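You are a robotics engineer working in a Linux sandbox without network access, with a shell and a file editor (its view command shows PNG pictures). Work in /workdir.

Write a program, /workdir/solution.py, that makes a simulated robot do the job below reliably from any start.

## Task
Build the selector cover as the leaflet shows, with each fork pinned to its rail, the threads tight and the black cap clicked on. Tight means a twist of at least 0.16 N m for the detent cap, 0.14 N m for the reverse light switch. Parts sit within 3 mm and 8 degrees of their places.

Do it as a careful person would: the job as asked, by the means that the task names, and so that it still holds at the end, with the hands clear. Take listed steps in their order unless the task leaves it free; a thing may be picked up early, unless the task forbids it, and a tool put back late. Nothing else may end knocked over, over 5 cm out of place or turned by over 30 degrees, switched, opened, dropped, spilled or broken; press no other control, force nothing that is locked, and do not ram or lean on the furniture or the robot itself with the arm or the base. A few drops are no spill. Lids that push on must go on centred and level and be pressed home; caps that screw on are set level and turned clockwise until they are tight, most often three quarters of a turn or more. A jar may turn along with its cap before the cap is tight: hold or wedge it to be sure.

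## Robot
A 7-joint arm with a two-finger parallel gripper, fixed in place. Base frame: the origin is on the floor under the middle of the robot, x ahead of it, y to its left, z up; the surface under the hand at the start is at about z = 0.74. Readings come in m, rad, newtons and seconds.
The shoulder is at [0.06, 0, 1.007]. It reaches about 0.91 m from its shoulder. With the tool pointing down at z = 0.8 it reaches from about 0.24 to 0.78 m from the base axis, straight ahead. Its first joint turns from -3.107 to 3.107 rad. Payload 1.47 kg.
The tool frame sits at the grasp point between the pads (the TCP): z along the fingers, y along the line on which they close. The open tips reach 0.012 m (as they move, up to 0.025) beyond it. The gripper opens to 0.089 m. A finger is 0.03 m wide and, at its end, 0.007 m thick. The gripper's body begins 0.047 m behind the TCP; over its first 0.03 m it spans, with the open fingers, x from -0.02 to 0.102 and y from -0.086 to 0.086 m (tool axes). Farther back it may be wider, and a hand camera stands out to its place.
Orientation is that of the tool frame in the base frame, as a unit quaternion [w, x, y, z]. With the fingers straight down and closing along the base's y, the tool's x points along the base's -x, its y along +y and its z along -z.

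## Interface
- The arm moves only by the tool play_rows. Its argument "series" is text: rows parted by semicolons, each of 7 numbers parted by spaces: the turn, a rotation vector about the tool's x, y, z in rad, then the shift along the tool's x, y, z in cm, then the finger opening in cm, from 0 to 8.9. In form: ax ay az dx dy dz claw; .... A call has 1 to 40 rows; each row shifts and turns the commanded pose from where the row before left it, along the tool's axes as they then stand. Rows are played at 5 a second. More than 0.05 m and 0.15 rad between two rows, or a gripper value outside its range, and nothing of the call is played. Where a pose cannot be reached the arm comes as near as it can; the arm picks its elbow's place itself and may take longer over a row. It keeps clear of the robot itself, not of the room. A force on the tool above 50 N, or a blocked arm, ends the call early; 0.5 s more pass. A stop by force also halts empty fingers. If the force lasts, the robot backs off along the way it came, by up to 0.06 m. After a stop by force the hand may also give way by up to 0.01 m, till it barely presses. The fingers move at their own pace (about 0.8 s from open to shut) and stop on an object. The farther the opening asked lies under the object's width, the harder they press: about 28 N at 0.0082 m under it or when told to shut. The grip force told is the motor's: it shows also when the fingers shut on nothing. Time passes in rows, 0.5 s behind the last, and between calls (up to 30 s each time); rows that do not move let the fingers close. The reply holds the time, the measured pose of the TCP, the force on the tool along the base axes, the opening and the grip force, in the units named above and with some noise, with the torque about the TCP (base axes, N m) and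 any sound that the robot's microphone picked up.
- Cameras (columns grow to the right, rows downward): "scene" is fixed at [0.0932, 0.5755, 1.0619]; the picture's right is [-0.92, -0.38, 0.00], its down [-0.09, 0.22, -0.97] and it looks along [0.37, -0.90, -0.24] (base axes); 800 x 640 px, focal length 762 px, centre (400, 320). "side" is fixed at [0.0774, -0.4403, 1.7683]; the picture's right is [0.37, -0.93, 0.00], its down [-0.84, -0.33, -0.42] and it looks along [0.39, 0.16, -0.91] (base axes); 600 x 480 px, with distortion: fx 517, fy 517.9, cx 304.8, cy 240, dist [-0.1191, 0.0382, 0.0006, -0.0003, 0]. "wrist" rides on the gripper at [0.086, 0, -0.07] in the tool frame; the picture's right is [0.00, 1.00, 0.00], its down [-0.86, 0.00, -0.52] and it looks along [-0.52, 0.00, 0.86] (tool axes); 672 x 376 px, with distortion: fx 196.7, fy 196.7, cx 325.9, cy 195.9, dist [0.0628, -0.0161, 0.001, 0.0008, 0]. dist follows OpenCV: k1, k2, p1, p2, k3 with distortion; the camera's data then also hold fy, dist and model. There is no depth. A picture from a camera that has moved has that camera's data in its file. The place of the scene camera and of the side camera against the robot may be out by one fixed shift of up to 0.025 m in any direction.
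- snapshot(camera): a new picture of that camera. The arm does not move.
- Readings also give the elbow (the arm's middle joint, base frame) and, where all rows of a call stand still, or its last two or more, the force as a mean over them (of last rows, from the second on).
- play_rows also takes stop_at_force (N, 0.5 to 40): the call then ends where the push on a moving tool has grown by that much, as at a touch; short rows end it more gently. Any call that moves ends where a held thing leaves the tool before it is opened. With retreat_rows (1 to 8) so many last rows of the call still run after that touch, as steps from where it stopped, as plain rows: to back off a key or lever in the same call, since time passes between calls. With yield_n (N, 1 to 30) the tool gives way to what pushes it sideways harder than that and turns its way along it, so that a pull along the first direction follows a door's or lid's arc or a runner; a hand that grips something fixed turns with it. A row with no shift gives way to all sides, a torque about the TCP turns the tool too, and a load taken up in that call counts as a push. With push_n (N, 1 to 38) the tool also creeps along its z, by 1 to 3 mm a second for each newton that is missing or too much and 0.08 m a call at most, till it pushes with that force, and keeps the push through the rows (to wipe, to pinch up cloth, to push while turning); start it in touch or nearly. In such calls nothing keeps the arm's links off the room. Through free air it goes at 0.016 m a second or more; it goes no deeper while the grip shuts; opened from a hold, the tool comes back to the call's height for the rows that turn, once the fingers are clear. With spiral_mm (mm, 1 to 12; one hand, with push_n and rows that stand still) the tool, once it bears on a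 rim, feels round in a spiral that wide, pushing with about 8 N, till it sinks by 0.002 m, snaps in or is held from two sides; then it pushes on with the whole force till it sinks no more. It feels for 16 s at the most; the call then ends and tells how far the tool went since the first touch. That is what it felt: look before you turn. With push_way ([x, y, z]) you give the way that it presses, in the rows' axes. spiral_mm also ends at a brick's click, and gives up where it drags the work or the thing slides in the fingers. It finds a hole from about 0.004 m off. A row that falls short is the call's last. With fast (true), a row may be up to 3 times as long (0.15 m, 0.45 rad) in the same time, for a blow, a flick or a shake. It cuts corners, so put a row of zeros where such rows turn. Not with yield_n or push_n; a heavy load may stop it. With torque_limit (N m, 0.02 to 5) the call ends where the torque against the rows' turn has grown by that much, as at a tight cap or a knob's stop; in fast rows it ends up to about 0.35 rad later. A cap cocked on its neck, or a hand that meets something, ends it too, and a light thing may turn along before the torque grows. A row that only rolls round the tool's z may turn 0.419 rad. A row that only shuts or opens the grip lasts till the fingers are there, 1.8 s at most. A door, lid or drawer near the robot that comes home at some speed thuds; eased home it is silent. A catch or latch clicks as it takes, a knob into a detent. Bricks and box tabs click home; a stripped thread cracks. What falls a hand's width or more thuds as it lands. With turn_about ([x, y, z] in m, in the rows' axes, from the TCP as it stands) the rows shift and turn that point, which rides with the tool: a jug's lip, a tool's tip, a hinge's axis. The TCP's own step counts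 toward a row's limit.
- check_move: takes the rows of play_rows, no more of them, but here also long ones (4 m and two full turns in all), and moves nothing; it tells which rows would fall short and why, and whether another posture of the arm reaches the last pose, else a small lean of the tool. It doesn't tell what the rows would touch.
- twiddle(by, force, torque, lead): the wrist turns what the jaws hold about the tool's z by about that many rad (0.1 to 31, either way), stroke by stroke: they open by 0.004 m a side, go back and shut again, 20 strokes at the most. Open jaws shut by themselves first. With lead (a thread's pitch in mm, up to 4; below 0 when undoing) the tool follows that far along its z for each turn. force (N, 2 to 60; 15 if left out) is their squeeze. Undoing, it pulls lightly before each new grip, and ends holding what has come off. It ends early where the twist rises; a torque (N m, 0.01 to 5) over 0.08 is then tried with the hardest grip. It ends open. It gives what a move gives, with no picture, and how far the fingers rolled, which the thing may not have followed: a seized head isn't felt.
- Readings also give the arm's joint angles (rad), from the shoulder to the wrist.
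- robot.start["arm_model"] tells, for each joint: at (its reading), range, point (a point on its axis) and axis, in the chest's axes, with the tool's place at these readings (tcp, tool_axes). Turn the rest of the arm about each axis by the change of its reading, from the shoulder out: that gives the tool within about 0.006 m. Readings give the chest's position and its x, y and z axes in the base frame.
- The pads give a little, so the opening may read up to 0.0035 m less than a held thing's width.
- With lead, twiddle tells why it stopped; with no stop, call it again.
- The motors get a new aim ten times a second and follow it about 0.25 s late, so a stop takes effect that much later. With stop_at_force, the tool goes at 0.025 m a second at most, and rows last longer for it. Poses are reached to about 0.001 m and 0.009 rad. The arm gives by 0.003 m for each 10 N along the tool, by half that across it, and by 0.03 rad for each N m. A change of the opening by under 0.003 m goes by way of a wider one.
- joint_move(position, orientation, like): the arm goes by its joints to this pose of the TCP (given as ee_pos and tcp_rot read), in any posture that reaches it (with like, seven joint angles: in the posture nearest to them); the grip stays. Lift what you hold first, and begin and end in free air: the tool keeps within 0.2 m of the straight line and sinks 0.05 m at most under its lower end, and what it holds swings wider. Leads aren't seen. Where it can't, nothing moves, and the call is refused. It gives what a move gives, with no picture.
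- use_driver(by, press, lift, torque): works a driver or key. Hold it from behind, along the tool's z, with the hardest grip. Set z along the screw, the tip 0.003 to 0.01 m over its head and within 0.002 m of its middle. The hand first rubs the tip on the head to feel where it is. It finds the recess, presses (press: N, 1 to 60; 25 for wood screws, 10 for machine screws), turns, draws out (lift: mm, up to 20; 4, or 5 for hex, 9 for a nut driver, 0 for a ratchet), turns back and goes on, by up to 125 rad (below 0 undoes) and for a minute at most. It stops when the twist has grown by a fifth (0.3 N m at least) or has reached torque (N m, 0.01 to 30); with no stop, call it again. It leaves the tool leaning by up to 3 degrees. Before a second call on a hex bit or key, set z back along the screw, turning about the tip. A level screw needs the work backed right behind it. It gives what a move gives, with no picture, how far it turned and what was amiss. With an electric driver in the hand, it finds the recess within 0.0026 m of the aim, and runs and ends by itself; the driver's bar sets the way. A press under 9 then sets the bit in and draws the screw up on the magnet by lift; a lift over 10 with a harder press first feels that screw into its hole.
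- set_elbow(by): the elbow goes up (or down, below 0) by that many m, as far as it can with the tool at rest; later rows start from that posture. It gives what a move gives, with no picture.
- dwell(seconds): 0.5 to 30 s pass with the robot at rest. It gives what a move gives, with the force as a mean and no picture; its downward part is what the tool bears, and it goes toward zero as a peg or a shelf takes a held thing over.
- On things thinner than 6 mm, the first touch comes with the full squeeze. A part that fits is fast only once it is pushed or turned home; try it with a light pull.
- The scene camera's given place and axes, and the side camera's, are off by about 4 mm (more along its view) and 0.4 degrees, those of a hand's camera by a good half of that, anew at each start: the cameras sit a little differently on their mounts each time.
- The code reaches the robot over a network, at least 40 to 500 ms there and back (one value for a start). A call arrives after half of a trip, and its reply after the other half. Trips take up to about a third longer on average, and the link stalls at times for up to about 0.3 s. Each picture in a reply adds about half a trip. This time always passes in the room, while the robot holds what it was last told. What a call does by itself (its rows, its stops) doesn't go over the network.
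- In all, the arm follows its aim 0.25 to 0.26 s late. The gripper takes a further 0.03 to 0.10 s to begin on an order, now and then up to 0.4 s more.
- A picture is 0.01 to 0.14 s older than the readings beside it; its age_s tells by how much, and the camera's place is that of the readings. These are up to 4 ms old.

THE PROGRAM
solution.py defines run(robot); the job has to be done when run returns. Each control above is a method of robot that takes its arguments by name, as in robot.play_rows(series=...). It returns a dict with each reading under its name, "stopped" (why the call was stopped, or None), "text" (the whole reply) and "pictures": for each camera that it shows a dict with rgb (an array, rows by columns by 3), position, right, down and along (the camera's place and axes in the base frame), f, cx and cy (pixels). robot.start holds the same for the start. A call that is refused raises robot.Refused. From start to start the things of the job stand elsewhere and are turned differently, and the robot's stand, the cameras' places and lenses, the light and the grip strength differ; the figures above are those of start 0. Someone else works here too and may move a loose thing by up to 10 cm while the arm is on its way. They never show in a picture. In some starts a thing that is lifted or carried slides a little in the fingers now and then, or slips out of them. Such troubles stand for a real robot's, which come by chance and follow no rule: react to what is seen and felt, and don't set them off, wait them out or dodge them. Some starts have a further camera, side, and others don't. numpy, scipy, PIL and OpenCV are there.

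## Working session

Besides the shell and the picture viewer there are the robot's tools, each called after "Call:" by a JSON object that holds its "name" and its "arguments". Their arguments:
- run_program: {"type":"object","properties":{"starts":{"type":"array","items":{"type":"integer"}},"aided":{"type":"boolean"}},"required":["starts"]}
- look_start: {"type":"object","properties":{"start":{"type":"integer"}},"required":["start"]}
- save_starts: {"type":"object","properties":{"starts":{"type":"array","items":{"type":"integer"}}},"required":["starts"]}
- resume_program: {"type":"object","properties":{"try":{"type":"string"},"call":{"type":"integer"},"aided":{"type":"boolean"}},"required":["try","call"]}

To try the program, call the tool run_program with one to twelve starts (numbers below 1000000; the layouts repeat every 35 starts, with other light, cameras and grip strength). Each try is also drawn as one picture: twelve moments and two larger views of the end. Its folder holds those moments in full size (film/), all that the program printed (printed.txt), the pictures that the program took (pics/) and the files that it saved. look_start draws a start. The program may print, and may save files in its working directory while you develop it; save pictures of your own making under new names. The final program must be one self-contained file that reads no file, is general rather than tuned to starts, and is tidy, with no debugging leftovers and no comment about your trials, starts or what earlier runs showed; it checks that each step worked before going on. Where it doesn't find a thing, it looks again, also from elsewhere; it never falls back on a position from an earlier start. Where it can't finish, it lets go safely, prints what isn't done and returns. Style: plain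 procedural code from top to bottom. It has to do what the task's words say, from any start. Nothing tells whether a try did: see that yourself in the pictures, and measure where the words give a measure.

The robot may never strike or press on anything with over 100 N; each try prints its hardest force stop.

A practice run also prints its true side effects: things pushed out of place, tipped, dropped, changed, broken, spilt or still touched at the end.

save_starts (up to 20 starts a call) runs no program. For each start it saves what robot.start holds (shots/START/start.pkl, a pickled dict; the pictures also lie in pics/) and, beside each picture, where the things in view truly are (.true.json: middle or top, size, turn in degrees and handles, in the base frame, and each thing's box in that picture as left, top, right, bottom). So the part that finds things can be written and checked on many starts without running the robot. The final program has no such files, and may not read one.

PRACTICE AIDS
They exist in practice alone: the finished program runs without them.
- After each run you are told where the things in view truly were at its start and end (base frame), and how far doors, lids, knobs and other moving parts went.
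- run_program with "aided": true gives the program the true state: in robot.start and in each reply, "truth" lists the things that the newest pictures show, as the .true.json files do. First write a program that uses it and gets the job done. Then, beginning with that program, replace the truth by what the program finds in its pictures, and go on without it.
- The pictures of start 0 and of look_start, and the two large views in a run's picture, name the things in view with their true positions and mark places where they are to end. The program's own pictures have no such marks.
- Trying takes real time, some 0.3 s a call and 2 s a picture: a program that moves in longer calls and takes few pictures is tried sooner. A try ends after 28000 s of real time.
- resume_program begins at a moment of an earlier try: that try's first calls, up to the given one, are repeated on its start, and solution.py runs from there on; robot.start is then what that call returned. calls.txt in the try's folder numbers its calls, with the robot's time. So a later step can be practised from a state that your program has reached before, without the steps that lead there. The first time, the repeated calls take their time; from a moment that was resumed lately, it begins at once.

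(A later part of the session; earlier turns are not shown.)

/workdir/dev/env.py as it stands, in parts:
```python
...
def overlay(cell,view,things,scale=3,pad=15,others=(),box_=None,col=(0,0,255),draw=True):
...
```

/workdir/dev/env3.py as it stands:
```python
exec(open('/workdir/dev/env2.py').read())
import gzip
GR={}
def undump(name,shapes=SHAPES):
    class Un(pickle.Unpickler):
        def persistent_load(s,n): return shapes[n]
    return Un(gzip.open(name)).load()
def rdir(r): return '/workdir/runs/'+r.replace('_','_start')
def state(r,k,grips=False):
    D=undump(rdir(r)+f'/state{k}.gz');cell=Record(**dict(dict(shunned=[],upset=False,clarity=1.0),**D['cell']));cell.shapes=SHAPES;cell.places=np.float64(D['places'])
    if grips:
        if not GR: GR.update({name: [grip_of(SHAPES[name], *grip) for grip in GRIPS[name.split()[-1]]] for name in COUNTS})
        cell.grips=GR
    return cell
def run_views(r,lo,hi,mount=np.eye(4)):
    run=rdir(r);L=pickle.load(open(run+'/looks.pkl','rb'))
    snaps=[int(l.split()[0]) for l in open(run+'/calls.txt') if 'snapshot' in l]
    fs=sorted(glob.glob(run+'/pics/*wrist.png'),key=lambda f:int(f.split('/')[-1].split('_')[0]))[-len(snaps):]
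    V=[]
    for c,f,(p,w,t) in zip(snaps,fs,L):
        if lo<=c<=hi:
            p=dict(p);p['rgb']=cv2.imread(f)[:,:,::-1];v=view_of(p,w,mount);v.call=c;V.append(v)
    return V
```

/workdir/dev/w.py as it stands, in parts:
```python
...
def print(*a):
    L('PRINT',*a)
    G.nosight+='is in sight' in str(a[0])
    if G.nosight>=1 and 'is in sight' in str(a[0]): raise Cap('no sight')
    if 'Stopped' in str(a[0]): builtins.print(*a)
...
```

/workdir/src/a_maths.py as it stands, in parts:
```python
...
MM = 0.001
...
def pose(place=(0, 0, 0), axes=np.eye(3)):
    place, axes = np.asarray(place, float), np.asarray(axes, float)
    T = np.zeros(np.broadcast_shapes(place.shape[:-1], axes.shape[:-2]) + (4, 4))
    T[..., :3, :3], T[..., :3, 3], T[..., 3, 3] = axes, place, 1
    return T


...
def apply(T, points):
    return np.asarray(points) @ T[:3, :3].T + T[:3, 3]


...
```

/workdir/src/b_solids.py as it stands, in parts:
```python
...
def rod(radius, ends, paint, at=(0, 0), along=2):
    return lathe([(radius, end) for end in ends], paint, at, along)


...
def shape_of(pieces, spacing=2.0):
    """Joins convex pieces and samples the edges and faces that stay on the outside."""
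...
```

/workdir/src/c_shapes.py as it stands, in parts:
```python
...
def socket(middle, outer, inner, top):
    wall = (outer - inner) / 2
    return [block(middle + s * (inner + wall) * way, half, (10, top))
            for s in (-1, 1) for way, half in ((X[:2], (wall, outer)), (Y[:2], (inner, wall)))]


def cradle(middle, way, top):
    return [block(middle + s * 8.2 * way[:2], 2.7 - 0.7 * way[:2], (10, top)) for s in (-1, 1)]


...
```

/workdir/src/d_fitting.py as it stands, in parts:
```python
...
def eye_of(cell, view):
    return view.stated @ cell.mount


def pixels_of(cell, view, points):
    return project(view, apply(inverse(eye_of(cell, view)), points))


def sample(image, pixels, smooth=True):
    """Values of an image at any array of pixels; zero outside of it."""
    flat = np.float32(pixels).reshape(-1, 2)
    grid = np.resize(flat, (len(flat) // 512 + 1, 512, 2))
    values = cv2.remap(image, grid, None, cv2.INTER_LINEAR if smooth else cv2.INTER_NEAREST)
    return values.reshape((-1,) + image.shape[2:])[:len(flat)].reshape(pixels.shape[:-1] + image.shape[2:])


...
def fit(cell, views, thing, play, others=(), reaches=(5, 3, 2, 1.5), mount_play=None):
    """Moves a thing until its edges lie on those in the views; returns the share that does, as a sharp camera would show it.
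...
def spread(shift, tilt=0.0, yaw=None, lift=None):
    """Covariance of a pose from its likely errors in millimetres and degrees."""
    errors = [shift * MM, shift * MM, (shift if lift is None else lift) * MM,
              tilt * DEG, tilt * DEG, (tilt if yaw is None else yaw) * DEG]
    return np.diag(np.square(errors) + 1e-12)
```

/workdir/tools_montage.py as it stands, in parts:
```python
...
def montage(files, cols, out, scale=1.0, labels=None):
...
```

```bash
cd /workdir && cat > dev/cr.py <<'E'
exec(open('/workdir/dev/env3.py').read())
res={}
ims=[]
for r,k,lo,hi in [('038_134',4,172,330),('038_15',4,172,335),('038_23',4,215,290),('038_13',3,150,360)]:
    c=state(r,k);V=run_views(r,lo,hi,c.mount)
    for b,s in zip(c.boards,(1,-1)):
        cen=apply(b.pose,np.array([-90*s,7,15])*MM)
        vs=[v for v in V if np.linalg.norm(eye_of(c,v)[:3,3]-cen)<0.25 and sample(v.free,pixels_of(c,v,cen[None]),False)[0]]
        if len(vs)<2: continue
        row=[]
        for top in (17,18,19,20,21,22,23):
            sh=shape_of([*cradle((-90*s,45),X,top),*cradle((-90*s,-30),X,top)],1)
            t=Record(name='c',shape=sh,pose=b.pose.copy())
            row.append(fit(c,vs,t,spread(0.3,0,0.1,0.01),[],reaches=(1.5,1.5)))
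        print(r,s,len(vs),np.round(row,2))
        t=Record(name='c',shape=shape_of([*cradle((-90*s,45),X,18),*cradle((-90*s,-30),X,18)],1),pose=b.pose)
        for v in sorted(vs,key=lambda v:np.linalg.norm(eye_of(c,v)[:3,3]-cen)+0.5*(eye_of(c,v)[2,3]-cen[2]))[:2]: ims.append(overlay(c,v,[t],5,8))
ims=[cv2.resize(i,None,fx=min(1,500/max(i.shape)),fy=min(1,500/max(i.shape))) for i in ims]
montage(ims[:8],4,'/workdir/tmp/a.png')
E
python dev/cr.py; grep -h "locate -> <rail" runs/03[5-8]_*/log.txt | awk '{print $(NF-3), $(NF-1)}' | sort | uniq -c | sort -k1nr | head -20
```

```text
038_134 1 4 [0.48 0.5  0.51 0.51 0.56 0.57 0.5 ]
038_134 -1 10 [0.33 0.34 0.35 0.4  0.43 0.4  0.38]
038_15 1 8 [0.48 0.47 0.44 0.48 0.52 0.51 0.45]
038_15 -1 10 [0.33 0.33 0.36 0.41 0.44 0.44 0.41]
038_23 1 4 [0.46 0.46 0.48 0.47 0.49 0.47 0.45]
038_23 -1 4 [0.33 0.35 0.35 0.35 0.34 0.33 0.33]
038_13 1 6 [0.51 0.53 0.51 0.52 0.57 0.58 0.55]
038_13 -1 7 [0.44 0.46 0.46 0.46 0.52 0.56 0.47]
      5 759.] 1
      5 759.] 178
      5 759.] 2
      5 763.] 0
      4 759.] 174
      3 749.] 1
      3 749.] 178
      3 749.] 179
      3 749.] 2
      3 750.] 90
      3 750.] 91
      3 775.] 177
      2 751.] 89
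      2 752.] 90
      2 762.] 1
      1 750.] 179
      1 750.] 92
      1 751.] 5
      1 751.] 6
      1 751.] 91
```

View /workdir/tmp/a.png

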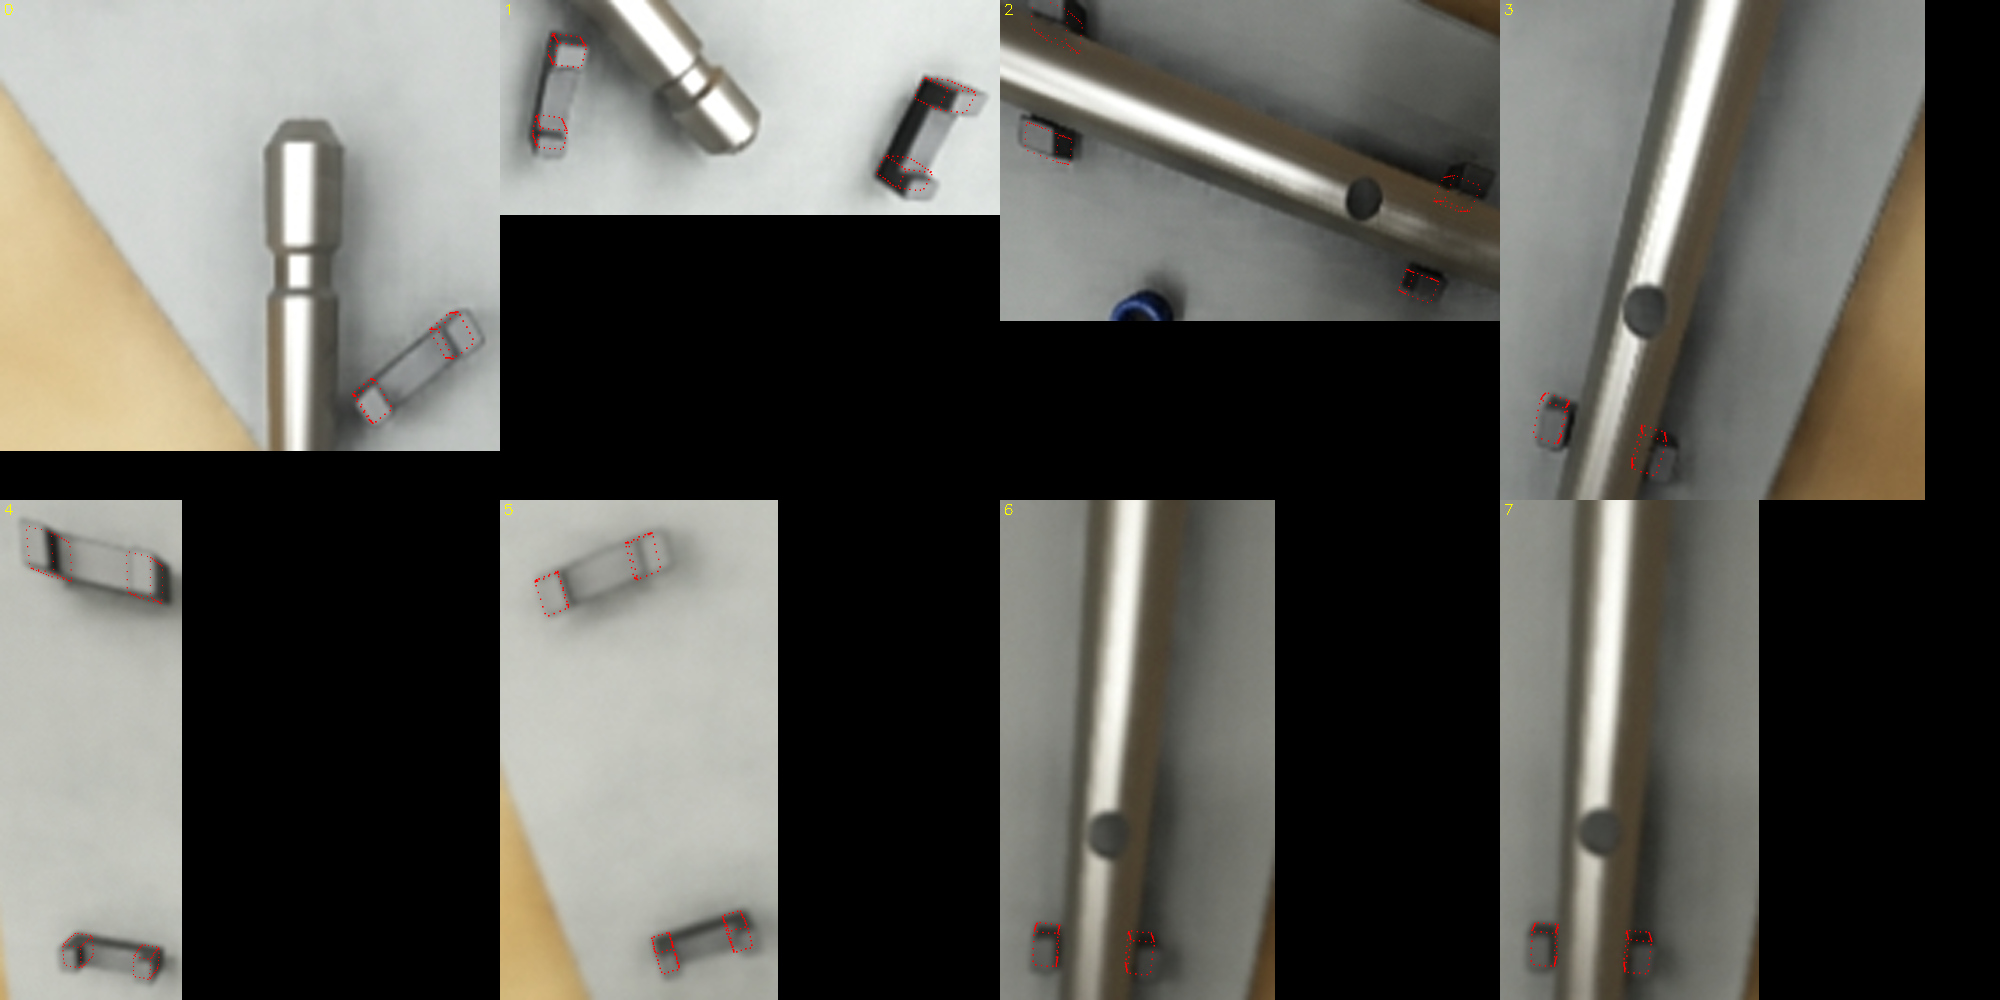

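```bash
cd /workdir && cat > dev/cr.py <<'E'
exec(open('/workdir/dev/env3.py').read())
items={'icradle':(lambda s,t:cradle((9,-80),Y,t)+cradle((51,-80),Y,t),21,lambda s:(30,-80),(1,)),
 'rcradle':(lambda s,t:cradle((-90*s,45),X,t)+cradle((-90*s,-30),X,t),21,lambda s:(-90*s,7),(1,-1)),
 'peg1':(lambda s,t:[rod(8.8,(10,t),'grey',(-20*s,70))],17.3,lambda s:(-20*s,70),(1,-1)),
 'peg2':(lambda s,t:[rod(2.3,(10,t),'grey',(-35*s,-15))],16,lambda s:(-35*s,-15),(1,-1)),
 'sockP':(lambda s,t:socket((25*s,-15),11.3,6.5,t),22,lambda s:(25*s,-15),(1,-1)),
 'sockN':(lambda s,t:socket((85*s,-15),7.9,2.9,t),26,lambda s:(85*s,-15),(1,-1)),
 'sockS':(lambda s,t:socket((-70,-80),11.3,6.5,t),21,lambda s:(-70,-80),(-1,))}
res={k:[] for k in items}
for r,k,lo,hi in [('038_134',8,172,640),('038_15',8,172,700),('038_2',8,172,600),('038_13',8,150,700)]:
    c=state(r,k);V=run_views(r,lo,hi,c.mount)
    for b,s in zip(c.boards,(1,-1)):
      for n,(f,t0,at,sides) in items.items():
        if s not in sides: continue
        cen=apply(b.pose,np.array([*at(s),15])*MM)
        vs=[v for v in V if np.linalg.norm(eye_of(c,v)[:3,3]-cen)<0.23 and sample(v.free,pixels_of(c,v,cen[None]),False)[0]]
        if len(vs)<2: continue
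        res[n].append([fit(c,vs,Record(name='c',shape=shape_of(f(s,t0+d),1),pose=b.pose.copy()),spread(0.3,0,0.1,0.01),[],reaches=(1.5,1.5)) for d in range(-3,5)])
    del V
for n in res: print(n,items[n][1],len(res[n]),np.mean(res[n],0).round(2))
E
python dev/cr.py
```

```text
icradle 21 4 [0.46 0.51 0.58 0.57 0.48 0.43 0.4  0.38]
rcradle 21 8 [0.46 0.46 0.48 0.52 0.53 0.47 0.43 0.4 ]
peg1 17.3 8 [0.49 0.54 0.66 0.78 0.62 0.51 0.47 0.43]
peg2 16 8 [0.56 0.6  0.7  0.65 0.55 0.5  0.47 0.44]
sockP 22 8 [0.4  0.45 0.6  0.68 0.51 0.42 0.39 0.38]
sockN 26 8 [0.4  0.45 0.59 0.68 0.52 0.43 0.4  0.39]
sockS 21 4 [0.33 0.41 0.54 0.64 0.45 0.34 0.31 0.29]
```

```bash
cd /workdir && for r in 6:376 13:582 15:667 134:395; do s=${r%:*}; c=${r#*:}; grep -B6 -A8 "no clear way" runs/038_start$s/log.txt | cut -c1-200; echo; done; grep -B8 -A14 "does not go into its seat" runs/038_start15/log.txt | cut -c1-200;  grep -B12 -A8 "does not go into its socket" runs/038_start3/log.txt | cut -c1-200
```

```text
369 636 88  next_move -> <plan c6.3 lift 0.0 hold [11.72 -0.   42.31] r[-108.1   -95.03   44.77]>
369 636 88  pick_up <pin [384. 182. 757.] tilt 91 m0.68> <plan c6.3 lift 0.0 hold [11.72 -0.   42.31] r[-108.1   -95.03   44.77]>
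372 648 88   STOP stopped in row 13: the force on the tool changed by as much  F [0.6, -0.1, -0.1] left 1.0
373 650 88   shut_on -> w 12.7 f 24 F [0.4, 0.2, -0.9]
374 652 88  set_down <plan c6.3 lift 0.0 hold [11.72 -0.   42.31] r[-108.1   -95.03   44.77]>
376 654 88   NOROUTE [0.41 0.37 0.83 0.8  0.06 1.64] [-0.87  0.53  0.84  0.17 -0.77 -2.93]
376 654 88  PRINT pin: there is no clear way for the arm
376 654 88  recover
377 655 88   put_aside
377 655 89    set_down <plan c1.0 lift 0.0 hold [11.74 -0.   42.86] r[-108.13  -95.05   44.74]>
381 664 90     held d [0.2 0.  0.2] sw -0.0 ev 40 alt +7 (1, -7) TRUE [-0.7  0.5 -0.4] tilt 1 vs 0
387 676 90      STOP stopped in row 23: the force on the tool changed by as much  F [0.0, -1.2, 0.5] left 1.3
387 676 90     feel -> True tool [-178.42 -103.27   48.  ] F [ 1.2 -0.   0.5]
389 679 90  locate pin
398 690 90  locate -> <pin [432. -32. 750.] tilt 0 m0.56>

574 932 132  locate -> <pin [149. 530. 747.] tilt 91 m0.70>
574 932 136  next_move -> <plan c6.1 lift 0.0 hold [11.72  0.   42.31] r[ -98.58 -102.52   40.83]>
574 932 136  pick_up <pin [149. 530. 747.] tilt 91 m0.70> <plan c6.1 lift 0.0 hold [11.72  0.   42.31] r[ -98.58 -102.52   40.83]>
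581 948 136   shut_on -> w 12.8 f 22 F [-1.0, -1.7, 5.6]
582 950 136  set_down <plan c6.1 lift 0.0 hold [11.72  0.   42.31] r[ -98.58 -102.52   40.83]>
582 950 136   NOROUTE [ 1.47  0.52  0.83 -0.71 -0.38 -1.08] [ 0.2   0.56  0.84 -0.14 -0.76  2.96]
582 950 136  PRINT pin: there is no clear way for the arm
582 950 136  recover
583 950 137   put_aside
583 950 138    set_down <plan c1.0 lift 0.0 hold [10.3   0.   42.12] r[ -99.04 -103.     40.31]>
587 958 138     held d [0.2 0.  0.2] sw -0.0 ev 40 alt +8 (1, -7) TRUE [-0.4 -0.8 -1.3] tilt 1 vs 0
593 969 138      STOP stopped in row 22: the force on the tool changed by as much  F [1.0, -0.3, 1.1] left 1.5
593 969 138     feel -> True tool [ 195.61 -125.65   46.6 ] F [0.92 0.5  1.1 ]
595 972 138  locate pin
604 981 139  locate -> <pin [631. 109. 750.] tilt 0 m0.56>

656 1047 114  locate -> <plunger [ 83. 523. 755.] tilt 89 m0.70>
656 1047 115  next_move -> <plan c4.8 lift 5.7 hold [-0.5   0.   39.99] r[ 109.4  -111.22  -29.31]>
656 1047 115  pick_up <plunger [ 83. 523. 755.] tilt 89 m0.70> <plan c4.8 lift 5.7 hold [-0.5   0.   39.99] r[ 109.4  -111.22  -29.31]>
663 1060 115   shut_on -> w 12.3 f 22 F [-0.9, -0.2, -0.3]
664 1062 115  lower_in step:plunger <plan c4.8 lift 5.7 hold [-0.5   0.   39.99] r[ 109.4  -111.22  -29.31]>
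667 1065 115   NOROUTE [ 1.53  0.49  0.83 -0.01 -1.03 -0.  ] [ 1.19  0.62  0.85 -0.48 -0.22  2.  ]
667 1065 115  PRINT plunger: there is no clear way for the arm
667 1065 115  recover
668 1066 115   put_aside
668 1066 117    set_down <plan c1.1 lift 2.5 hold [-0.72  0.   39.45] r[ 109.4  -111.22  -29.31]>
672 1075 117     held d [-0.6 -0.  -0.6] sw -0.0 ev 26 alt -2 (1, -7) TRUE [ 1.1  0.4 -1. ] tilt 1 vs 0
675 1082 117      STOP stopped in row 17: the force on the tool changed by as much  F [0.8, -1.2, 0.1] left 5.2
675 1082 117     feel -> True tool [-231.96  -84.24   50.5 ] F [ 0.8 -1.2  0.1]
677 1085 117     wiggle -> True n2 [[-231.9, -84.3, 45.3, 0.8, -1.8, 1.9]]
678 1086 117      STOP stopped in row 1: the force on the tool changed by as much a F [-0.4, -0.1, 0.4] left 0.3

387 632 75  next_move -> <plan c6.2 lift 0.0 hold [11.72 -0.   40.81] r[144.66 -52.24 -59.92]>
387 632 75  pick_up <pin [257. 309. 756.] tilt 88 m0.67> <plan c6.2 lift 0.0 hold [11.72 -0.   40.81] r[144.66 -52.24 -59.92]>
390 644 75   STOP stopped in row 13: the force on the tool changed by as much  F [-0.2, -0.2, 1.0] left 1.1
391 645 75   shut_on -> w 13.0 f 24 F [-0.2, -0.1, 0.1]
392 647 75  set_down <plan c6.2 lift 0.0 hold [11.72 -0.   40.81] r[144.66 -52.24 -59.92]>
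395 650 76   NOROUTE [ 1.07  0.39  0.83 -0.5   0.55 -2.4 ] [ 0.27  0.53  0.84 -0.12 -0.78  2.99]
395 650 76  PRINT pin: there is no clear way for the arm
395 650 76  recover
396 651 76   put_aside
396 651 77    set_down <plan c1.0 lift 0.0 hold [11.4  -0.   41.66] r[144.57 -52.21 -60.07]>
400 657 77     held d [-0.1 -0.1 -0.1] sw 0.0 ev 46 alt +3 (1, 7) TRUE [-0.4  0.1 -0.5] tilt 92 vs 90
403 664 77      STOP stopped in row 6: the force on the tool changed by as much a F [-0.2, -0.2, 1.0] left 3.8
403 664 77     feel -> True tool [-461.58 -143.91   28.5 ] F [-0.01 -0.28  1.  ]
405 667 77  locate pin
414 678 78  locate -> <pin [129. 580. 746.] tilt 89 m0.68>

1211 1942 171   held d [-0.1 -0.  -0.2] sw 0.1 ev 23 alt +1 (1, 7) TRUE [0.2 0.5 1.2] tilt 179 vs 0
1217 1951 171    STOP stopped in row 7: the force on the tool changed by as much a F [-0.4, -0.5, 0.9] left 12.2
1217 1951 171   feel -> True tool [ 89.81 -56.69  57.7 ] F [-0.4 -0.5  0.9]
1232 1973 171   wiggle -> False n15 [[88.0, -57.3, 57.3, -0.4, -1.8, 2.5]]
1238 1978 171   held d [-0.   0.  -0.1] sw 0.0 ev 23 alt +7 (1, -7) TRUE [-0.1 -0.2  1.5] tilt 180 vs 0
1244 1986 171    STOP stopped in row 6: the force on the tool changed by as much a F [-0.5, -0.6, 0.5] left 13.3
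1244 1986 171   feel -> True tool [ 90.14 -56.04  57.5 ] F [-0.5 -0.6  0.5]
1259 2008 171   wiggle -> False n15 [[88.9, -57.6, 57.2, -0.7, -1.2, 3.3]]
1259 2008 171  PRINT breather: the breather does not go into its seat
1259 2008 171  recover
1260 2010 171   put_aside
1260 2010 173    set_down <plan c1.7 lift 0.0 hold [-5.77  0.   26.89] r[  -6.82 -149.31    1.87]>
1266 2019 173     held d [-0.1 -0.  -0.2] sw 0.1 ev 7 alt +26 (1, 7) TRUE [ 1.1 -0.5  1.2] tilt 90 vs 90
1269 2026 173      STOP stopped in row 7: the force on the tool changed by as much a F [0.9, -0.4, -1.0] left 3.8
1269 2026 173     feel -> True tool [-227.55  -29.32   39.2 ] F [ 0.9 -0.4 -1. ]
1271 2028 173  locate breather
1280 2040 174  locate -> <breather [ 59. 496. 760.] tilt 92 m0.70>
1280 2040 181  next_move -> <plan c5.2 lift 0.0 hold [-10.39   0.    29.14] r[153.17   7.93  88.43]>
1280 2040 181  pick_up <breather [ 59. 496. 760.] tilt 92 m0.70> <plan c5.2 lift 0.0 hold [-10.39   0.    29.14] r[153.17   7.93  88.43]>
1287 2058 181   shut_on -> w 19.9 f 22 F [0.2, -0.5, 1.0]
1288 2060 181  lower_in step:breather <plan c5.2 lift 0.0 hold [-10.39   0.    29.14] r[153.17   7.93  88.43]>
1292 2067 182   held d [ 0.3 -0.   0.3] sw -0.1 ev 43 alt +30 (1, 7) TRUE [ 0.3  0.5 -1. ] tilt 2 vs 0
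1297 2076 182    STOP stopped in row 15: the force on the tool changed by as much  F [0.8, -0.6, 0.8] left 2.8
588 1043 138     STOP stopped in row 4: the force on the tool changed by as much a F [0.3, 0.4, 0.4] left 6.1
588 1043 138    feel -> True tool [-185.01  110.21   30.8 ] F [0.5  0.05 0.4 ]
590 1046 138  locate pin
598 1055 139  locate -> <pin [448. 151. 752.] tilt 90 m0.51>
598 1055 143  next_move -> <plan c5.7 lift 0.0 hold [15.72  0.   40.81] r[ -97.95 -102.99   40.57]>
598 1055 143  pick_up <pin [448. 151. 752.] tilt 90 m0.51> <plan c5.7 lift 0.0 hold [15.72  0.   40.81] r[ -97.95 -102.99   40.57]>
605 1071 144   shut_on -> w 12.6 f 22 F [0.8, 0.2, 1.1]
606 1073 144  set_down <plan c5.7 lift 0.0 hold [15.72  0.   40.81] r[ -97.95 -102.99   40.57]>
610 1078 144   held d [-0.3 -0.  -0.3] sw 0.0 ev 37 alt +8 (1, -7) TRUE [-4.5  0.   2.6] tilt 0 vs 0
614 1085 144    STOP stopped in row 9: the force on the tool changed by as much a F [0.4, -0.3, 0.7] left 15.9
614 1085 144   feel -> True tool [-110.9  -171.36   64.6 ] F [ 0.05 -0.5   0.7 ]
629 1107 144   wiggle -> False n15 [[-112.4, -170.7, 64.4, -0.7, -0.7, 2.9]]
629 1107 144  PRINT pin: the pin does not go into its socket
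629 1107 144  recover
630 1108 144   put_aside
630 1108 145    set_down <plan c1.0 lift 0.0 hold [15.16 -0.04 40.95] r[ -97.87 -102.9    40.66]>
636 1117 145     held d [-0.  0. -0.] sw 0.0 ev 41 alt -2 (1, -7) TRUE [-4.8 -0.4  2.9] tilt 1 vs 0
642 1126 146      STOP stopped in row 9: the force on the tool changed by as much a F [0.4, -0.3, 0.4] left 16.8
642 1126 146     feel -> True tool [-66.19 207.23  64.4 ] F [ 0.05 -0.5   0.4 ]
657 1148 146     wiggle -> False n15 [[-67.6, 206.5, 64.2, 0.6, -0.0, 2.6]]
657 1148 146  PRINT pin: the pin does not go into its socket
657 1148 146  recover
658 1149 146   put_aside
658 1149 147    set_down <plan c1.2 lift 1.1 hold [15.16 -0.01 40.94] r[ -97.86 -102.89   40.67]>
665 1162 147     held d [-0.1 -0.  -0.1] sw 0.0 ev 41 alt +6 (1, -7) TRUE [-4.9  0.4  3.4] tilt 1 vs 0
670 1170 147      STOP stopped in row 9: the force on the tool changed by as much a F [0.4, 0.8, 1.2] left 13.8
670 1170 147     feel -> True tool [-104.19 -143.17   64.4 ] F [0.86 0.24 1.2 ]
677 1180 147     wiggle -> True n7 [[-104.8, -140.9, 61.9, -0.8, 0.5, -0.2]]
678 1182 147      STOP stopped in row 6: the force on the tool changed by as much a F [-0.2, 0.6, -0.9] left 9.6
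```

```bash
cd /workdir && sed -n "/=== STEP 14/,\$p" runs/038_start15/log.txt | head -24 | cut -c1-200; cat src/h_looking.py
```

```text
1133 1804 146  === STEP 14 breather
1133 1804 146  locate breather
1139 1814 146  locate -> <breather [642. 318. 757.] tilt 147 m0.61>
1139 1814 168  next_move -> <plan c9.1 lift 0.4 hold [-2.59  0.   19.5 ] r[ -3.9  -74.93   5.08]>
1139 1814 168  pick_up <breather [642. 318. 757.] tilt 147 m0.61> <plan c9.1 lift 0.4 hold [-2.59  0.   19.5 ] r[ -3.9  -74.93   5.08]>
1148 1851 168   shut_on -> w 20.1 f 23 F [-0.3, -0.8, -0.4]
1149 1853 168  set_down <plan c9.1 lift 0.4 hold [-2.59  0.   19.5 ] r[ -3.9  -74.93   5.08]>
1156 1862 168   held d [-0.  0.  0.] sw 0.0 ev -16 alt +30 (1, 7) TRUE [ 2.6 -0.3  0. ] tilt 92 vs 90
1162 1871 168    STOP stopped in row 6: the force on the tool changed by as much a F [0.5, 0.4, 0.3] left 4.1
1162 1871 168   feel -> True tool [-204.43  -42.58   39.  ] F [0.5 0.4 0.3]
1164 1874 168  locate breather
1173 1884 169  locate -> <breather [ 69. 489. 760.] tilt 89 m0.65>
1173 1884 170  next_move -> <plan c2.7 lift 0.0 hold [-5.    0.   27.07] r[  -6.85 -149.86    1.84]>
1173 1884 170  pick_up <breather [ 69. 489. 760.] tilt 89 m0.65> <plan c2.7 lift 0.0 hold [-5.    0.   27.07] r[  -6.85 -149.86    1.84]>
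1177 1895 170   shut_on -> w 20.2 f 28 F [-0.6, 0.1, 0.2]
1178 1896 170  lower_in step:breather <plan c2.7 lift 0.0 hold [-5.    0.   27.07] r[  -6.85 -149.86    1.84]>
1182 1903 171   held d [-0.5  0.  -0.5] sw 0.2 ev 14 alt +7 (1, 7) TRUE [ 1.  -0.8  1.3] tilt 179 vs 0
1188 1911 171    STOP stopped in row 7: the force on the tool changed by as much a F [0.6, -0.5, 0.8] left 12.7
1188 1911 171   feel -> True tool [ 89.93 -56.29  57.6 ] F [ 0.6 -0.5  0.8]
1203 1934 171   wiggle -> False n15 [[88.2, -56.5, 57.5, 0.6, -0.7, 3.8]]
1211 1942 171   held d [-0.1 -0.  -0.2] sw 0.1 ev 23 alt +1 (1, 7) TRUE [0.2 0.5 1.2] tilt 179 vs 0
1217 1951 171    STOP stopped in row 7: the force on the tool changed by as much a F [-0.4, -0.5, 0.9] left 12.2
1217 1951 171   feel -> True tool [ 89.81 -56.69  57.7 ] F [-0.4 -0.5  0.9]
1232 1973 171   wiggle -> False n15 [[88.0, -57.3, 57.3, -0.4, -1.8, 2.5]]


# ---------------------------------------------------------------- looking

def look(cell):
    return view_of(cell.robot.snapshot(camera='wrist')['pictures']['wrist'], cell.reply['grip_width'], cell.mount)


def views_from(cell, chart, poses):
    views = []
    for T in poses:
        try:
            travel(cell, chart, T)
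        except Setback:
            if cell.held:
                raise
        views.append(look(cell))
    return views


def close_views(cell, point, count=3, least=0.12, spun=False):
    """Views of a point from nearby and from several sides; `spun` also has the camera turned between them."""
    cell.claw = cell.claw if cell.held else WIDE
    chart, azimuth = chart_of(cell, cell.parts), bearing(point - SHOULDER)
    rays = unit([(u, v, 1) for u, v in ((-0.6, -0.45), (0.6, -0.45), (0, -0.65), (-0.6, 0), (0.6, 0), (0, 0.1))]) @ CAMERA[:3, :3].T
    axes = np.array([turn((azimuth + spin) * Z) @ turn(-tilt * Y) @ DOWN for spin in np.arange(-5, 6) * 0.52 for tilt in (0, 0.25, 0.55)])
    ways, eyes = (axes @ rays.T).transpose(0, 2, 1), axes @ CAMERA[:3, 3]
    distances = least + np.array([0, 0.02, 0.04, 0.07, 0.1, 0.14, 0.19])[:, None, None, None]
    poses = pose(point - distances * ways - eyes[:, None], axes[:, None]).reshape(len(distances), -1, 4, 4)
    clear = headroom(cell, chart, poses.reshape(-1, 4, 4)).reshape(len(distances), -1) < 0
    nearest, index = clear.argmax(0)[clear.any(0)], np.flatnonzero(clear.any(0))
    poses, ways, cost = poses[nearest, index], ways.reshape(-1, 3)[index], 12 * distances.ravel()[nearest]
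    cost += np.where(arm_room(cell, chart, poses) > 0, 0, np.inf) + 3 * (ways[:, 2] > -0.7)
    for thing in cell.large:
        back = inverse(thing.pose)
        cost += [9 * hidden_by(thing.shape, apply(back, point[None]), apply(back @ T, CAMERA[:3, 3]))[0] for T in poses]
    spins, last, chosen = stance_of(poses)[:, 5], stance_of(cell.aim)[5], []
    while len(chosen) < count and np.isfinite(cost).any():
        k = np.argmin(cost + 0.3 * abs(spins - last))
        chosen.append(k)
        last = spins[k]
        cost += 3 * np.exp(-np.sum((ways - ways[k]) ** 2, 1) / 0.25) + spun * 4 * np.exp(-wrap(spins - last) ** 2)
    chosen.sort(key=lambda k: spins[k])
    backward = chosen and 2 * stance_of(cell.aim)[5] > spins[chosen[0]] + spins[chosen[-1]]
    return views_from(cell, chart, poses[chosen[::-1] if backward else chosen])


def home_in(cell, views, thing, others=()):
    """Fits a flat-standing thing whose pose may be out by a centimetre."""
    tries = [thing_at(cell, thing.name, shifted(thing.pose, by)) for by in [0 * X, *0.007 * heading(np.arange(6) * np.pi / 3)]]
    supports = [fit(cell, views[:3], guess, spread(5, 0, 2, 0), others, reaches=(8, 6, 4, 3)) for guess in tries]
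    thing.pose = tries[np.argmax(supports)].pose


def ring_views(cell, azimuths):
    """Views from over the height of the leaflet."""
    return views_from(cell, chart_of(cell, []), [pose_at([azimuth, 0.44, 1.09, 0, -0.55, 0]) for azimuth in azimuths])


def calibrate(cell, views):
    """Sets the cover's pose and the camera's seat on the hand right together, and notes how sharp the camera is."""
    tries, mount_play = [], np.diag(np.square([0.002, 0.002, 0.005, 0.005, 0.005, 0.005]))
    for offset in (0 * X, *np.diag([5, 5, 8]), *np.diag([-5, -5, -8])):
        cover, cell.mount = thing_at(cell, 'cover', cell.cover.pose), pose(offset * MM)
        for reaches in ((16, 12, 8, 6), (6, 4, 3, 2, 1.5, 1.5)):
            support = fit(cell, views, cover, spread(5, 0, 2, 0), reaches=reaches, mount_play=mount_play)
        tries.append((support, cover.pose, cell.mount))
    support, cell.cover.pose, cell.mount = max(tries, key=lambda tried: tried[0])
    if support < 0.52:
        cell.mount = np.eye(4)
        raise Setback('the cover does not match its close views')
    cell.clarity = min(1, support / 0.72)


def find_fixtures(cell, phase):
    """Finds the cover, the leaflet, the boards and the bench, and sets the camera's seat on the hand right."""
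    move(cell, line(cell.aim, shifted(cell.aim, max(0, 1.09 - cell.aim[2, 3]) * Z)))
    first, views, cell.large, cell.boards = stance_of(tool_of(cell.robot.start))[0] + phase, [], [], []
    for azimuth in first + np.array([0, -0.6, 0.6, 1.2, -1.2, -1.8, 1.8]):
        views += ring_views(cell, [wrap(azimuth)])
        cover = find_fixture(cell, views, tone_plan(cell, views), 'cover', 4)
        if cover:
            break
    else:
        raise Setback('the cover is not in sight')
    ring = bearing(cover.pose[:3, 3] - SHOULDER) + phase + np.linspace(-1.1, 1.1, 5)
    ring = [a for a in ring if min(abs(a - stance_of(view.tool)[0]) for view in views) > 0.2]
    views += ring_views(cell, ring[::1 if azimuth < np.mean(ring) else -1])
    plan = tone_plan(cell, views)
    cover, leaflet, *boards = (find_fixture(cell, views, plan, name, count)
                               for name, count in (('cover', 4), ('leaflet', 4), ('left board', 8), ('right board', 8)))
    if not (cover and leaflet and all(boards)):
        raise Setback('the cover, the leaflet and the parts boards are not all in sight')
    cell.cover, cell.large, cell.boards, cover.lost = cover, [cover, leaflet], boards, False
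    near = close_views(cell, apply(cover.pose, 0.04 * Z), 5, spun=True)
    calibrate(cell, near + views[-2:])
    for thing in [leaflet] + boards:
        fit(cell, nearest_views(cell, views + near, thing.pose[:3, 3], 5), thing, spread(3, 0, 1, 0))
    cell.bench = find_bench(cell, views)
    cell.places, cell.clutter = map_bench(cell, views)


def missing(cell):
    have = [part.name for part in cell.parts]
    return [name for name, count in COUNTS.items() for _ in range(count - have.count(name))]


def survey(cell, phase=0.0):
    """Sweeps the bench in arcs and finds the loose parts afresh."""
    chart, middle, poses = chart_of(cell, cell.parts), bearing(cell.cover.pose[:3, 3] - SHOULDER), []
    spots = cell.places[::40][height_at(chart.wide, cell.places[::40]) < TABLE + 0.06]
    for arc, (radius, pitch) in enumerate(((0.35, 0), (0.46, 0.25), (0.6, 0.45), (0.74, 0.55))):
        azimuths = middle + (np.arange(-12, 13) + phase) * 0.17 / radius
        tools = pose_at([(azimuth, radius, TABLE, 0, -pitch, 0) for azimuth in azimuths if abs(azimuth - middle) < 1.45])
        tools[:, :2, 3] -= (tools[:, :3, :3] @ CAMERA[:3, 3])[:, :2]
        tools[:, 2, 3] += np.maximum(headroom(cell, chart, tools), 0.1)
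        useful = np.sum(np.linalg.norm((tools[:, None, :3, 3] - spots)[..., :2], axis=2) < 0.12, 1) > 15
        poses += list(tools[useful & (tools[:, 2, 3] < TABLE + 0.2) & (arm_room(cell, chart, tools) > 0)][::(-1) ** arc])
    views = views_from(cell, chart, poses)
    cell.parts, cell.leads = [part for part in cell.parts if part.placed], []
    find_loose(cell, views, cell.places)


def find_loose(cell, views, places, fits=()):
    """Adds the missing parts that the views show on the places, and keeps what else stands out as leads."""
    found, patches = find_parts(cell, views, places, missing(cell), cell.large + cell.parts, fits)
    cell.parts += found
    cell.leads = [lead for lead in cell.leads if np.linalg.norm((places - lead.point)[:, :2], axis=1).min() > 0.005]
    cell.leads += [Record(point=patch.places.mean(0), shows={paint: len(spots) for paint, spots in patch.spots.items()})
                   for patch in patches if len(patch.places) > 4]


def forget(cell, part):
    cell.parts = [other for other in cell.parts if other is not part]


def refresh(cell, views, point, radius):
    """Brings what is known of the loose parts around a point up to date."""
    doubtful = []
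    for part in [part for part in cell.parts if not part.placed and np.linalg.norm((middle_of(part) - point)[:2]) < radius]:
        others = cell.large + [other for other in cell.parts if other is not part]
        if len(nearest_views(cell, views, middle_of(part), 2, others)) > 1:
            forget(cell, part)
            part = best_twin(cell, views, part, others, spread(2, 6))
            (cell.parts if part.merit > 0.5 else doubtful).append(part)
    places = cell.places[np.linalg.norm((cell.places - point)[:, :2], axis=1) < radius + 0.02]
    if missing(cell) and len(places):
        find_loose(cell, views, places, doubtful)


def in_the_way(cell, part):
    points = apply(part.pose, part.shape.corners)
    return np.any(np.all(abs(apply(inverse(cell.cover.pose), points)) < (0.112, 0.072, 1), 1) | in_corridor(cell, points))


def loose(cell, name):
    """The loose parts of a kind, in the order in which to take them."""
    parts = [part for part in cell.parts if part.name == name and not part.placed]
    return sorted(parts, key=lambda part: (not in_the_way(cell, part), part.misses - part.merit))


def closely_seen(cell, name, point):
    """The loose part of this kind that close views show at or near a point, or None."""
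    for least, radius in ((0.12, 0.07), (0.22, 0.14)):
        refresh(cell, close_views(cell, point, 3, least), point, radius)
        near = [(np.linalg.norm(middle_of(part) - point), k) for k, part in enumerate(loose(cell, name))]
        if near and min(near)[0] < radius:
            return loose(cell, name)[min(near)[1]] if least == 0.12 and min(near)[0] < 0.04 else None
    return None


def locate(cell, name):
    """A loose part of this kind, just seen from close by; looks further afield as long as there is none."""
    paint, followed, surveys = mark_of(cell, name)[0], [], 0
    for _ in range(20):
        leads = [lead for lead in cell.leads if lead.shows[paint] > 2 and all(np.linalg.norm(lead.point - point) > 0.04 for point in followed)]
        if loose(cell, name):
            part = closely_seen(cell, name, middle_of(loose(cell, name)[0]))
            if part:
                return part
        elif leads and len(followed) < 3 + 2 * surveys:
            followed.append(max(leads, key=lambda lead: lead.shows[paint]).point)
            refresh(cell, close_views(cell, followed[-1] + 0.01 * Z, 4), followed[-1], 0.06)
        elif surveys < 2:
            followed, surveys = [], surveys + 1
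            survey(cell, surveys * 0.4)
    raise Setback(f'no {name} is in sight')


def track_cover(cell, views):
    """Follows the cover, and the parts in it, if it has shifted; a setback if the views do not show it where they should."""
    cover = thing_at(cell, 'cover', cell.cover.pose)
    others = cell.parts + [cell.held] * bool(cell.held)
    if sum(in_sight(cell, view, apply(cover.pose, cover.shape.edges[::9, 0]), []).mean() for view in views) < 0.3:
        return
    if fit(cell, views, cover, spread(1.5, 0, 1, 0), others, reaches=(4, 3, 2, 1.5)) < 0.5:
        home_in(cell, views, cover, others)
        cell.cover.lost = fit(cell, views, cover, spread(3, 0, 2, 0), others, reaches=(4, 3, 2, 1.5)) < 0.42
        if cell.cover.lost:
            raise Setback('the cover is not where it was')
    move_cover(cell, cover.pose)
    cell.cover.lost = False


def move_cover(cell, T):
    for part in cell.parts:
        if part.placed:
            part.pose = T @ inverse(cell.cover.pose) @ part.pose
    cell.cover.pose = T


def refind_cover(cell):
    """Finds the cover again after it has been moved."""
    views = close_views(cell, cell.cover.pose[:3, 3], 3, 0.3)
    cover = find_fixture(cell, views, tone_plan(cell, views), 'cover', 6)
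    if cover:
        move_cover(cell, cover.pose)
    track_cover(cell, close_views(cell, apply(cell.cover.pose, 0.04 * Z), 3, 0.16))
```

```bash
cd /workdir && grep -c "breather: " runs/03[0-8]_*/log.txt | grep -v ":0"; for f in $(grep -l "STEP 14" runs/03[0-8]_*/log.txt); do n=$(sed -n "/=== STEP 14/,\$p" $f | grep -c "locate -> "); [ $n -gt 1 ] && { echo $f; sed -n "/=== STEP 14/,\$p" $f | grep -E "locate -> |PRINT|held d" | cut -c1-150; }; done; grep -n "def best_twin" -A32 src/e_finding.py; grep -n "'breather'" src/c_shapes.py src/e_finding.py
```

```text
runs/030_start61/log.txt:3
runs/037_start77/log.txt:1
runs/038_start15/log.txt:1
runs/030_start61/log.txt
992 1434 105  locate -> <breather [376. 196. 740.] tilt 0 m0.51>
1004 1452 108   held d [ 0.  -0.   0.7] sw -27.3 ev -16 alt +49 (1, -25) TRUE [ 0.4  0.1 -1. ] tilt 0 vs 27
1004 1452 108  PRINT breather: the breather has swung between the fingers
1009 1459 109     held d [-0.1 -0.  -0.1] sw 0.0 ev 34 alt -1 (2.5,) TRUE [-0.6  0.3 -0.9] tilt 28 vs 0
1026 1480 110  locate -> <breather [352. 279. 740.] tilt 0 m0.58>
1038 1498 113   held d [ 0.  -0.   1.2] sw -25.2 ev -7 alt +35 (1, -25) TRUE [ 0.6  0.2 -1.2] tilt 0 vs 25
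1038 1498 113  PRINT breather: the breather has swung between the fingers
1043 1506 114     held d [ 0.  -0.   0.1] sw -0.1 ev 33 alt -1 (2.5,) TRUE [ 0.8 -0.3 -1.5] tilt 25 vs 0
1059 1526 115  locate -> <breather [601.  -3. 748.] tilt 2 m0.69>
1071 1544 117   held d [-0.7 -0.  -0.3] sw -24.5 ev -10 alt +41 (1, -25) TRUE [ 1.2  0.3 -2.5] tilt 2 vs 24
1071 1544 117  PRINT breather: the breather has swung between the fingers
1076 1550 118     held d [ 0.1 -0.   0.2] sw -0.0 ev 29 alt +0 (2.5,) TRUE [ 1.   0.2 -2.6] tilt 27 vs 0
1091 1568 120  locate -> <breather [596.  -7. 749.] tilt 4 m0.70>
1100 1587 122   held d [ 0.1 -0.   0.1] sw 0.0 ev -7 alt +32 (1, -70) TRUE [-0.5  0.  -1.1] tilt 4 vs 0
runs/031_start65/log.txt
908 1424 87  locate -> <breather [496.  19. 754.] tilt 180 m0.71>
918 1454 98   held d [-0.3  0.  -0.2] sw 0.1 ev 26 alt -1 (1, -7) TRUE [ 0.5 -0.4  0.3] tilt 93 vs 90
934 1474 100  locate -> <breather [398. 353. 760.] tilt 90 m0.73>
944 1496 102   held d [-0.   0.  -0.1] sw -0.1 ev 29 alt +3 (1, -7) TRUE [ 0.3  0.3 -0.3] tilt 1 vs 0
runs/037_start77/log.txt
1053 1652 101  locate -> <breather [419. 117. 740.] tilt 0 m0.72>
1066 1676 103   held d [-0.1 -0.  -0.1] sw -0.0 ev -37 alt +35 (1, -70) TRUE [ 6.9 -0.4  7.2] tilt 3 vs 0
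1068 1680 103  PRINT breather: the hand met something on its way down
1075 1690 104     held d [-0.3  0.  -0.2] sw -0.0 ev -24 alt +17 (1, -70) TRUE [ 5.8 -0.7  7.1] tilt 3 vs 0
1088 1708 105  locate -> <breather [401. 212. 740.] tilt 0 m0.70>
1099 1728 107   held d [-0.4  0.  -0.4] sw -0.0 ev 40 alt +10 (1, -7) TRUE [ 0.7 -0.1 -0.3] tilt 0 vs 0
runs/038_start12/log.txt
1031 1697 121  locate -> <breather [605. 104. 754.] tilt 180 m0.69>
1043 1738 135   held d [-0.4 -0.  -0.3] sw 0.0 ev 21 alt -2 (1, -7) TRUE [0.8 0.1 0.4] tilt 90 vs 90
1059 1760 136  locate -> <breather [337. 415. 761.] tilt 91 m0.70>
1071 1782 138   held d [0.4 0.  0.3] sw -0.2 ev 43 alt +4 (2.5,) TRUE [0.2 0.4 1.2] tilt 1 vs 0
runs/038_start15/log.txt
1139 1814 146  locate -> <breather [642. 318. 757.] tilt 147 m0.61>
1156 1862 168   held d [-0.  0.  0.] sw 0.0 ev -16 alt +30 (1, 7) TRUE [ 2.6 -0.3  0. ] tilt 92 vs 90
1173 1884 169  locate -> <breather [ 69. 489. 760.] tilt 89 m0.65>
1182 1903 171   held d [-0.5  0.  -0.5] sw 0.2 ev 14 alt +7 (1, 7) TRUE [ 1.  -0.8  1.3] tilt 179 vs 0
1211 1942 171   held d [-0.1 -0.  -0.2] sw 0.1 ev 23 alt +1 (1, 7) TRUE [0.2 0.5 1.2] tilt 179 vs 0
1238 1978 171   held d [-0.   0.  -0.1] sw 0.0 ev 23 alt +7 (1, -7) TRUE [-0.1 -0.2  1.5] tilt 180 vs 0
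1259 2008 171  PRINT breather: the breather does not go into its seat
1266 2019 173     held d [-0.1 -0.  -0.2] sw 0.1 ev 7 alt +26 (1, 7) TRUE [ 1.1 -0.5  1.2] tilt 90 vs 90
1280 2040 174  locate -> <breather [ 59. 496. 760.] tilt 92 m0.70>
1292 2067 182   held d [ 0.3 -0.   0.3] sw -0.1 ev 43 alt +30 (1, 7) TRUE [ 0.3  0.5 -1. ] tilt 2 vs 0
339:def best_twin(cell, views, thing, others, play):
340-    """Weighs a part, and returns it or the lookalike of it that the views bear out better."""
341-    if weigh(cell, views, thing, others, play) < 0.3:
342-        return thing
343-    twins = [Record(**vars(thing) | {'pose': T}) for T in lookalikes(thing)]
344-    twins = [twin for twin in twins if weigh(cell, views, twin, others, play) > 0.8 * thing.merit]
345-    return unsunk(cell, views, stood_up(cell, views, max([thing] + twins, key=lambda twin: twin.evidence), others), others)
346-
347-
348-def depth_in_boards(cell, points, pieces):
349-    """How deep the deepest of the points lies in some pieces of the boards; the first piece is the plate."""
350-    return max(depth_in(board.shape, apply(inverse(board.pose), points))[:, pieces].max() for board in cell.boards)
351-
352-
353-def stood_up(cell, views, thing, others):
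354-    """The part standing squarely on the bench or a board, if it is in a holder or the views bear that out nearly as well."""
355-    axis = thing.pose[:3, 2] * np.sign(thing.pose[2, 2])
356-    T = turned(thing.pose, unit(np.cross(axis, Z)) * np.arccos(min(axis[2], 1)), middle_of(thing))
357-    low = apply(T, thing.shape.corners)[:, 2].min() - TABLE
358-    sink = min(low, low - 0.01, key=abs)
359-    if thing.name == 'rail' or axis[2] < np.cos(25 * DEG) or abs(sink) > 0.003:
360-        return thing
361-    square = Record(**vars(thing) | {'pose': shifted(T, -sink * Z)})
362-    if thing.name == 'spring' and depth_in_boards(cell, middle_of(square)[None], slice(1, None)) > -0.007:
363-        return square
364-    return square if weigh(cell, views, square, others, spread(1.5, 0, 3, 0)) > 0.87 * thing.merit else thing
365-
366-
367-def unsunk(cell, views, thing, others):
368-    """The part, fitted again on top of the bench or a board if it seems to have sunk into it."""
369-    corners = apply(thing.pose, thing.shape.corners)
370-    sunk = max(TABLE - corners[:, 2].min(), depth_in_boards(cell, corners, 0))
371-    if sunk > 0.0012:
src/c_shapes.py:72:        'breather': [lathe([(9.7, 0), (9.7, 12.9), (8.5, 14.1)], 'black'), bore(5.7, (0, 10))],
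src/e_finding.py:10:          'rail': 2, 'small fork': 1, 'breather': 1, 'plunger': 2}
src/e_finding.py:220:             'breather': [X * np.pi, X * np.pi / 2, -X * np.pi / 2, Y * np.pi / 2, -Y * np.pi / 2]}.get(thing.name, [])
```

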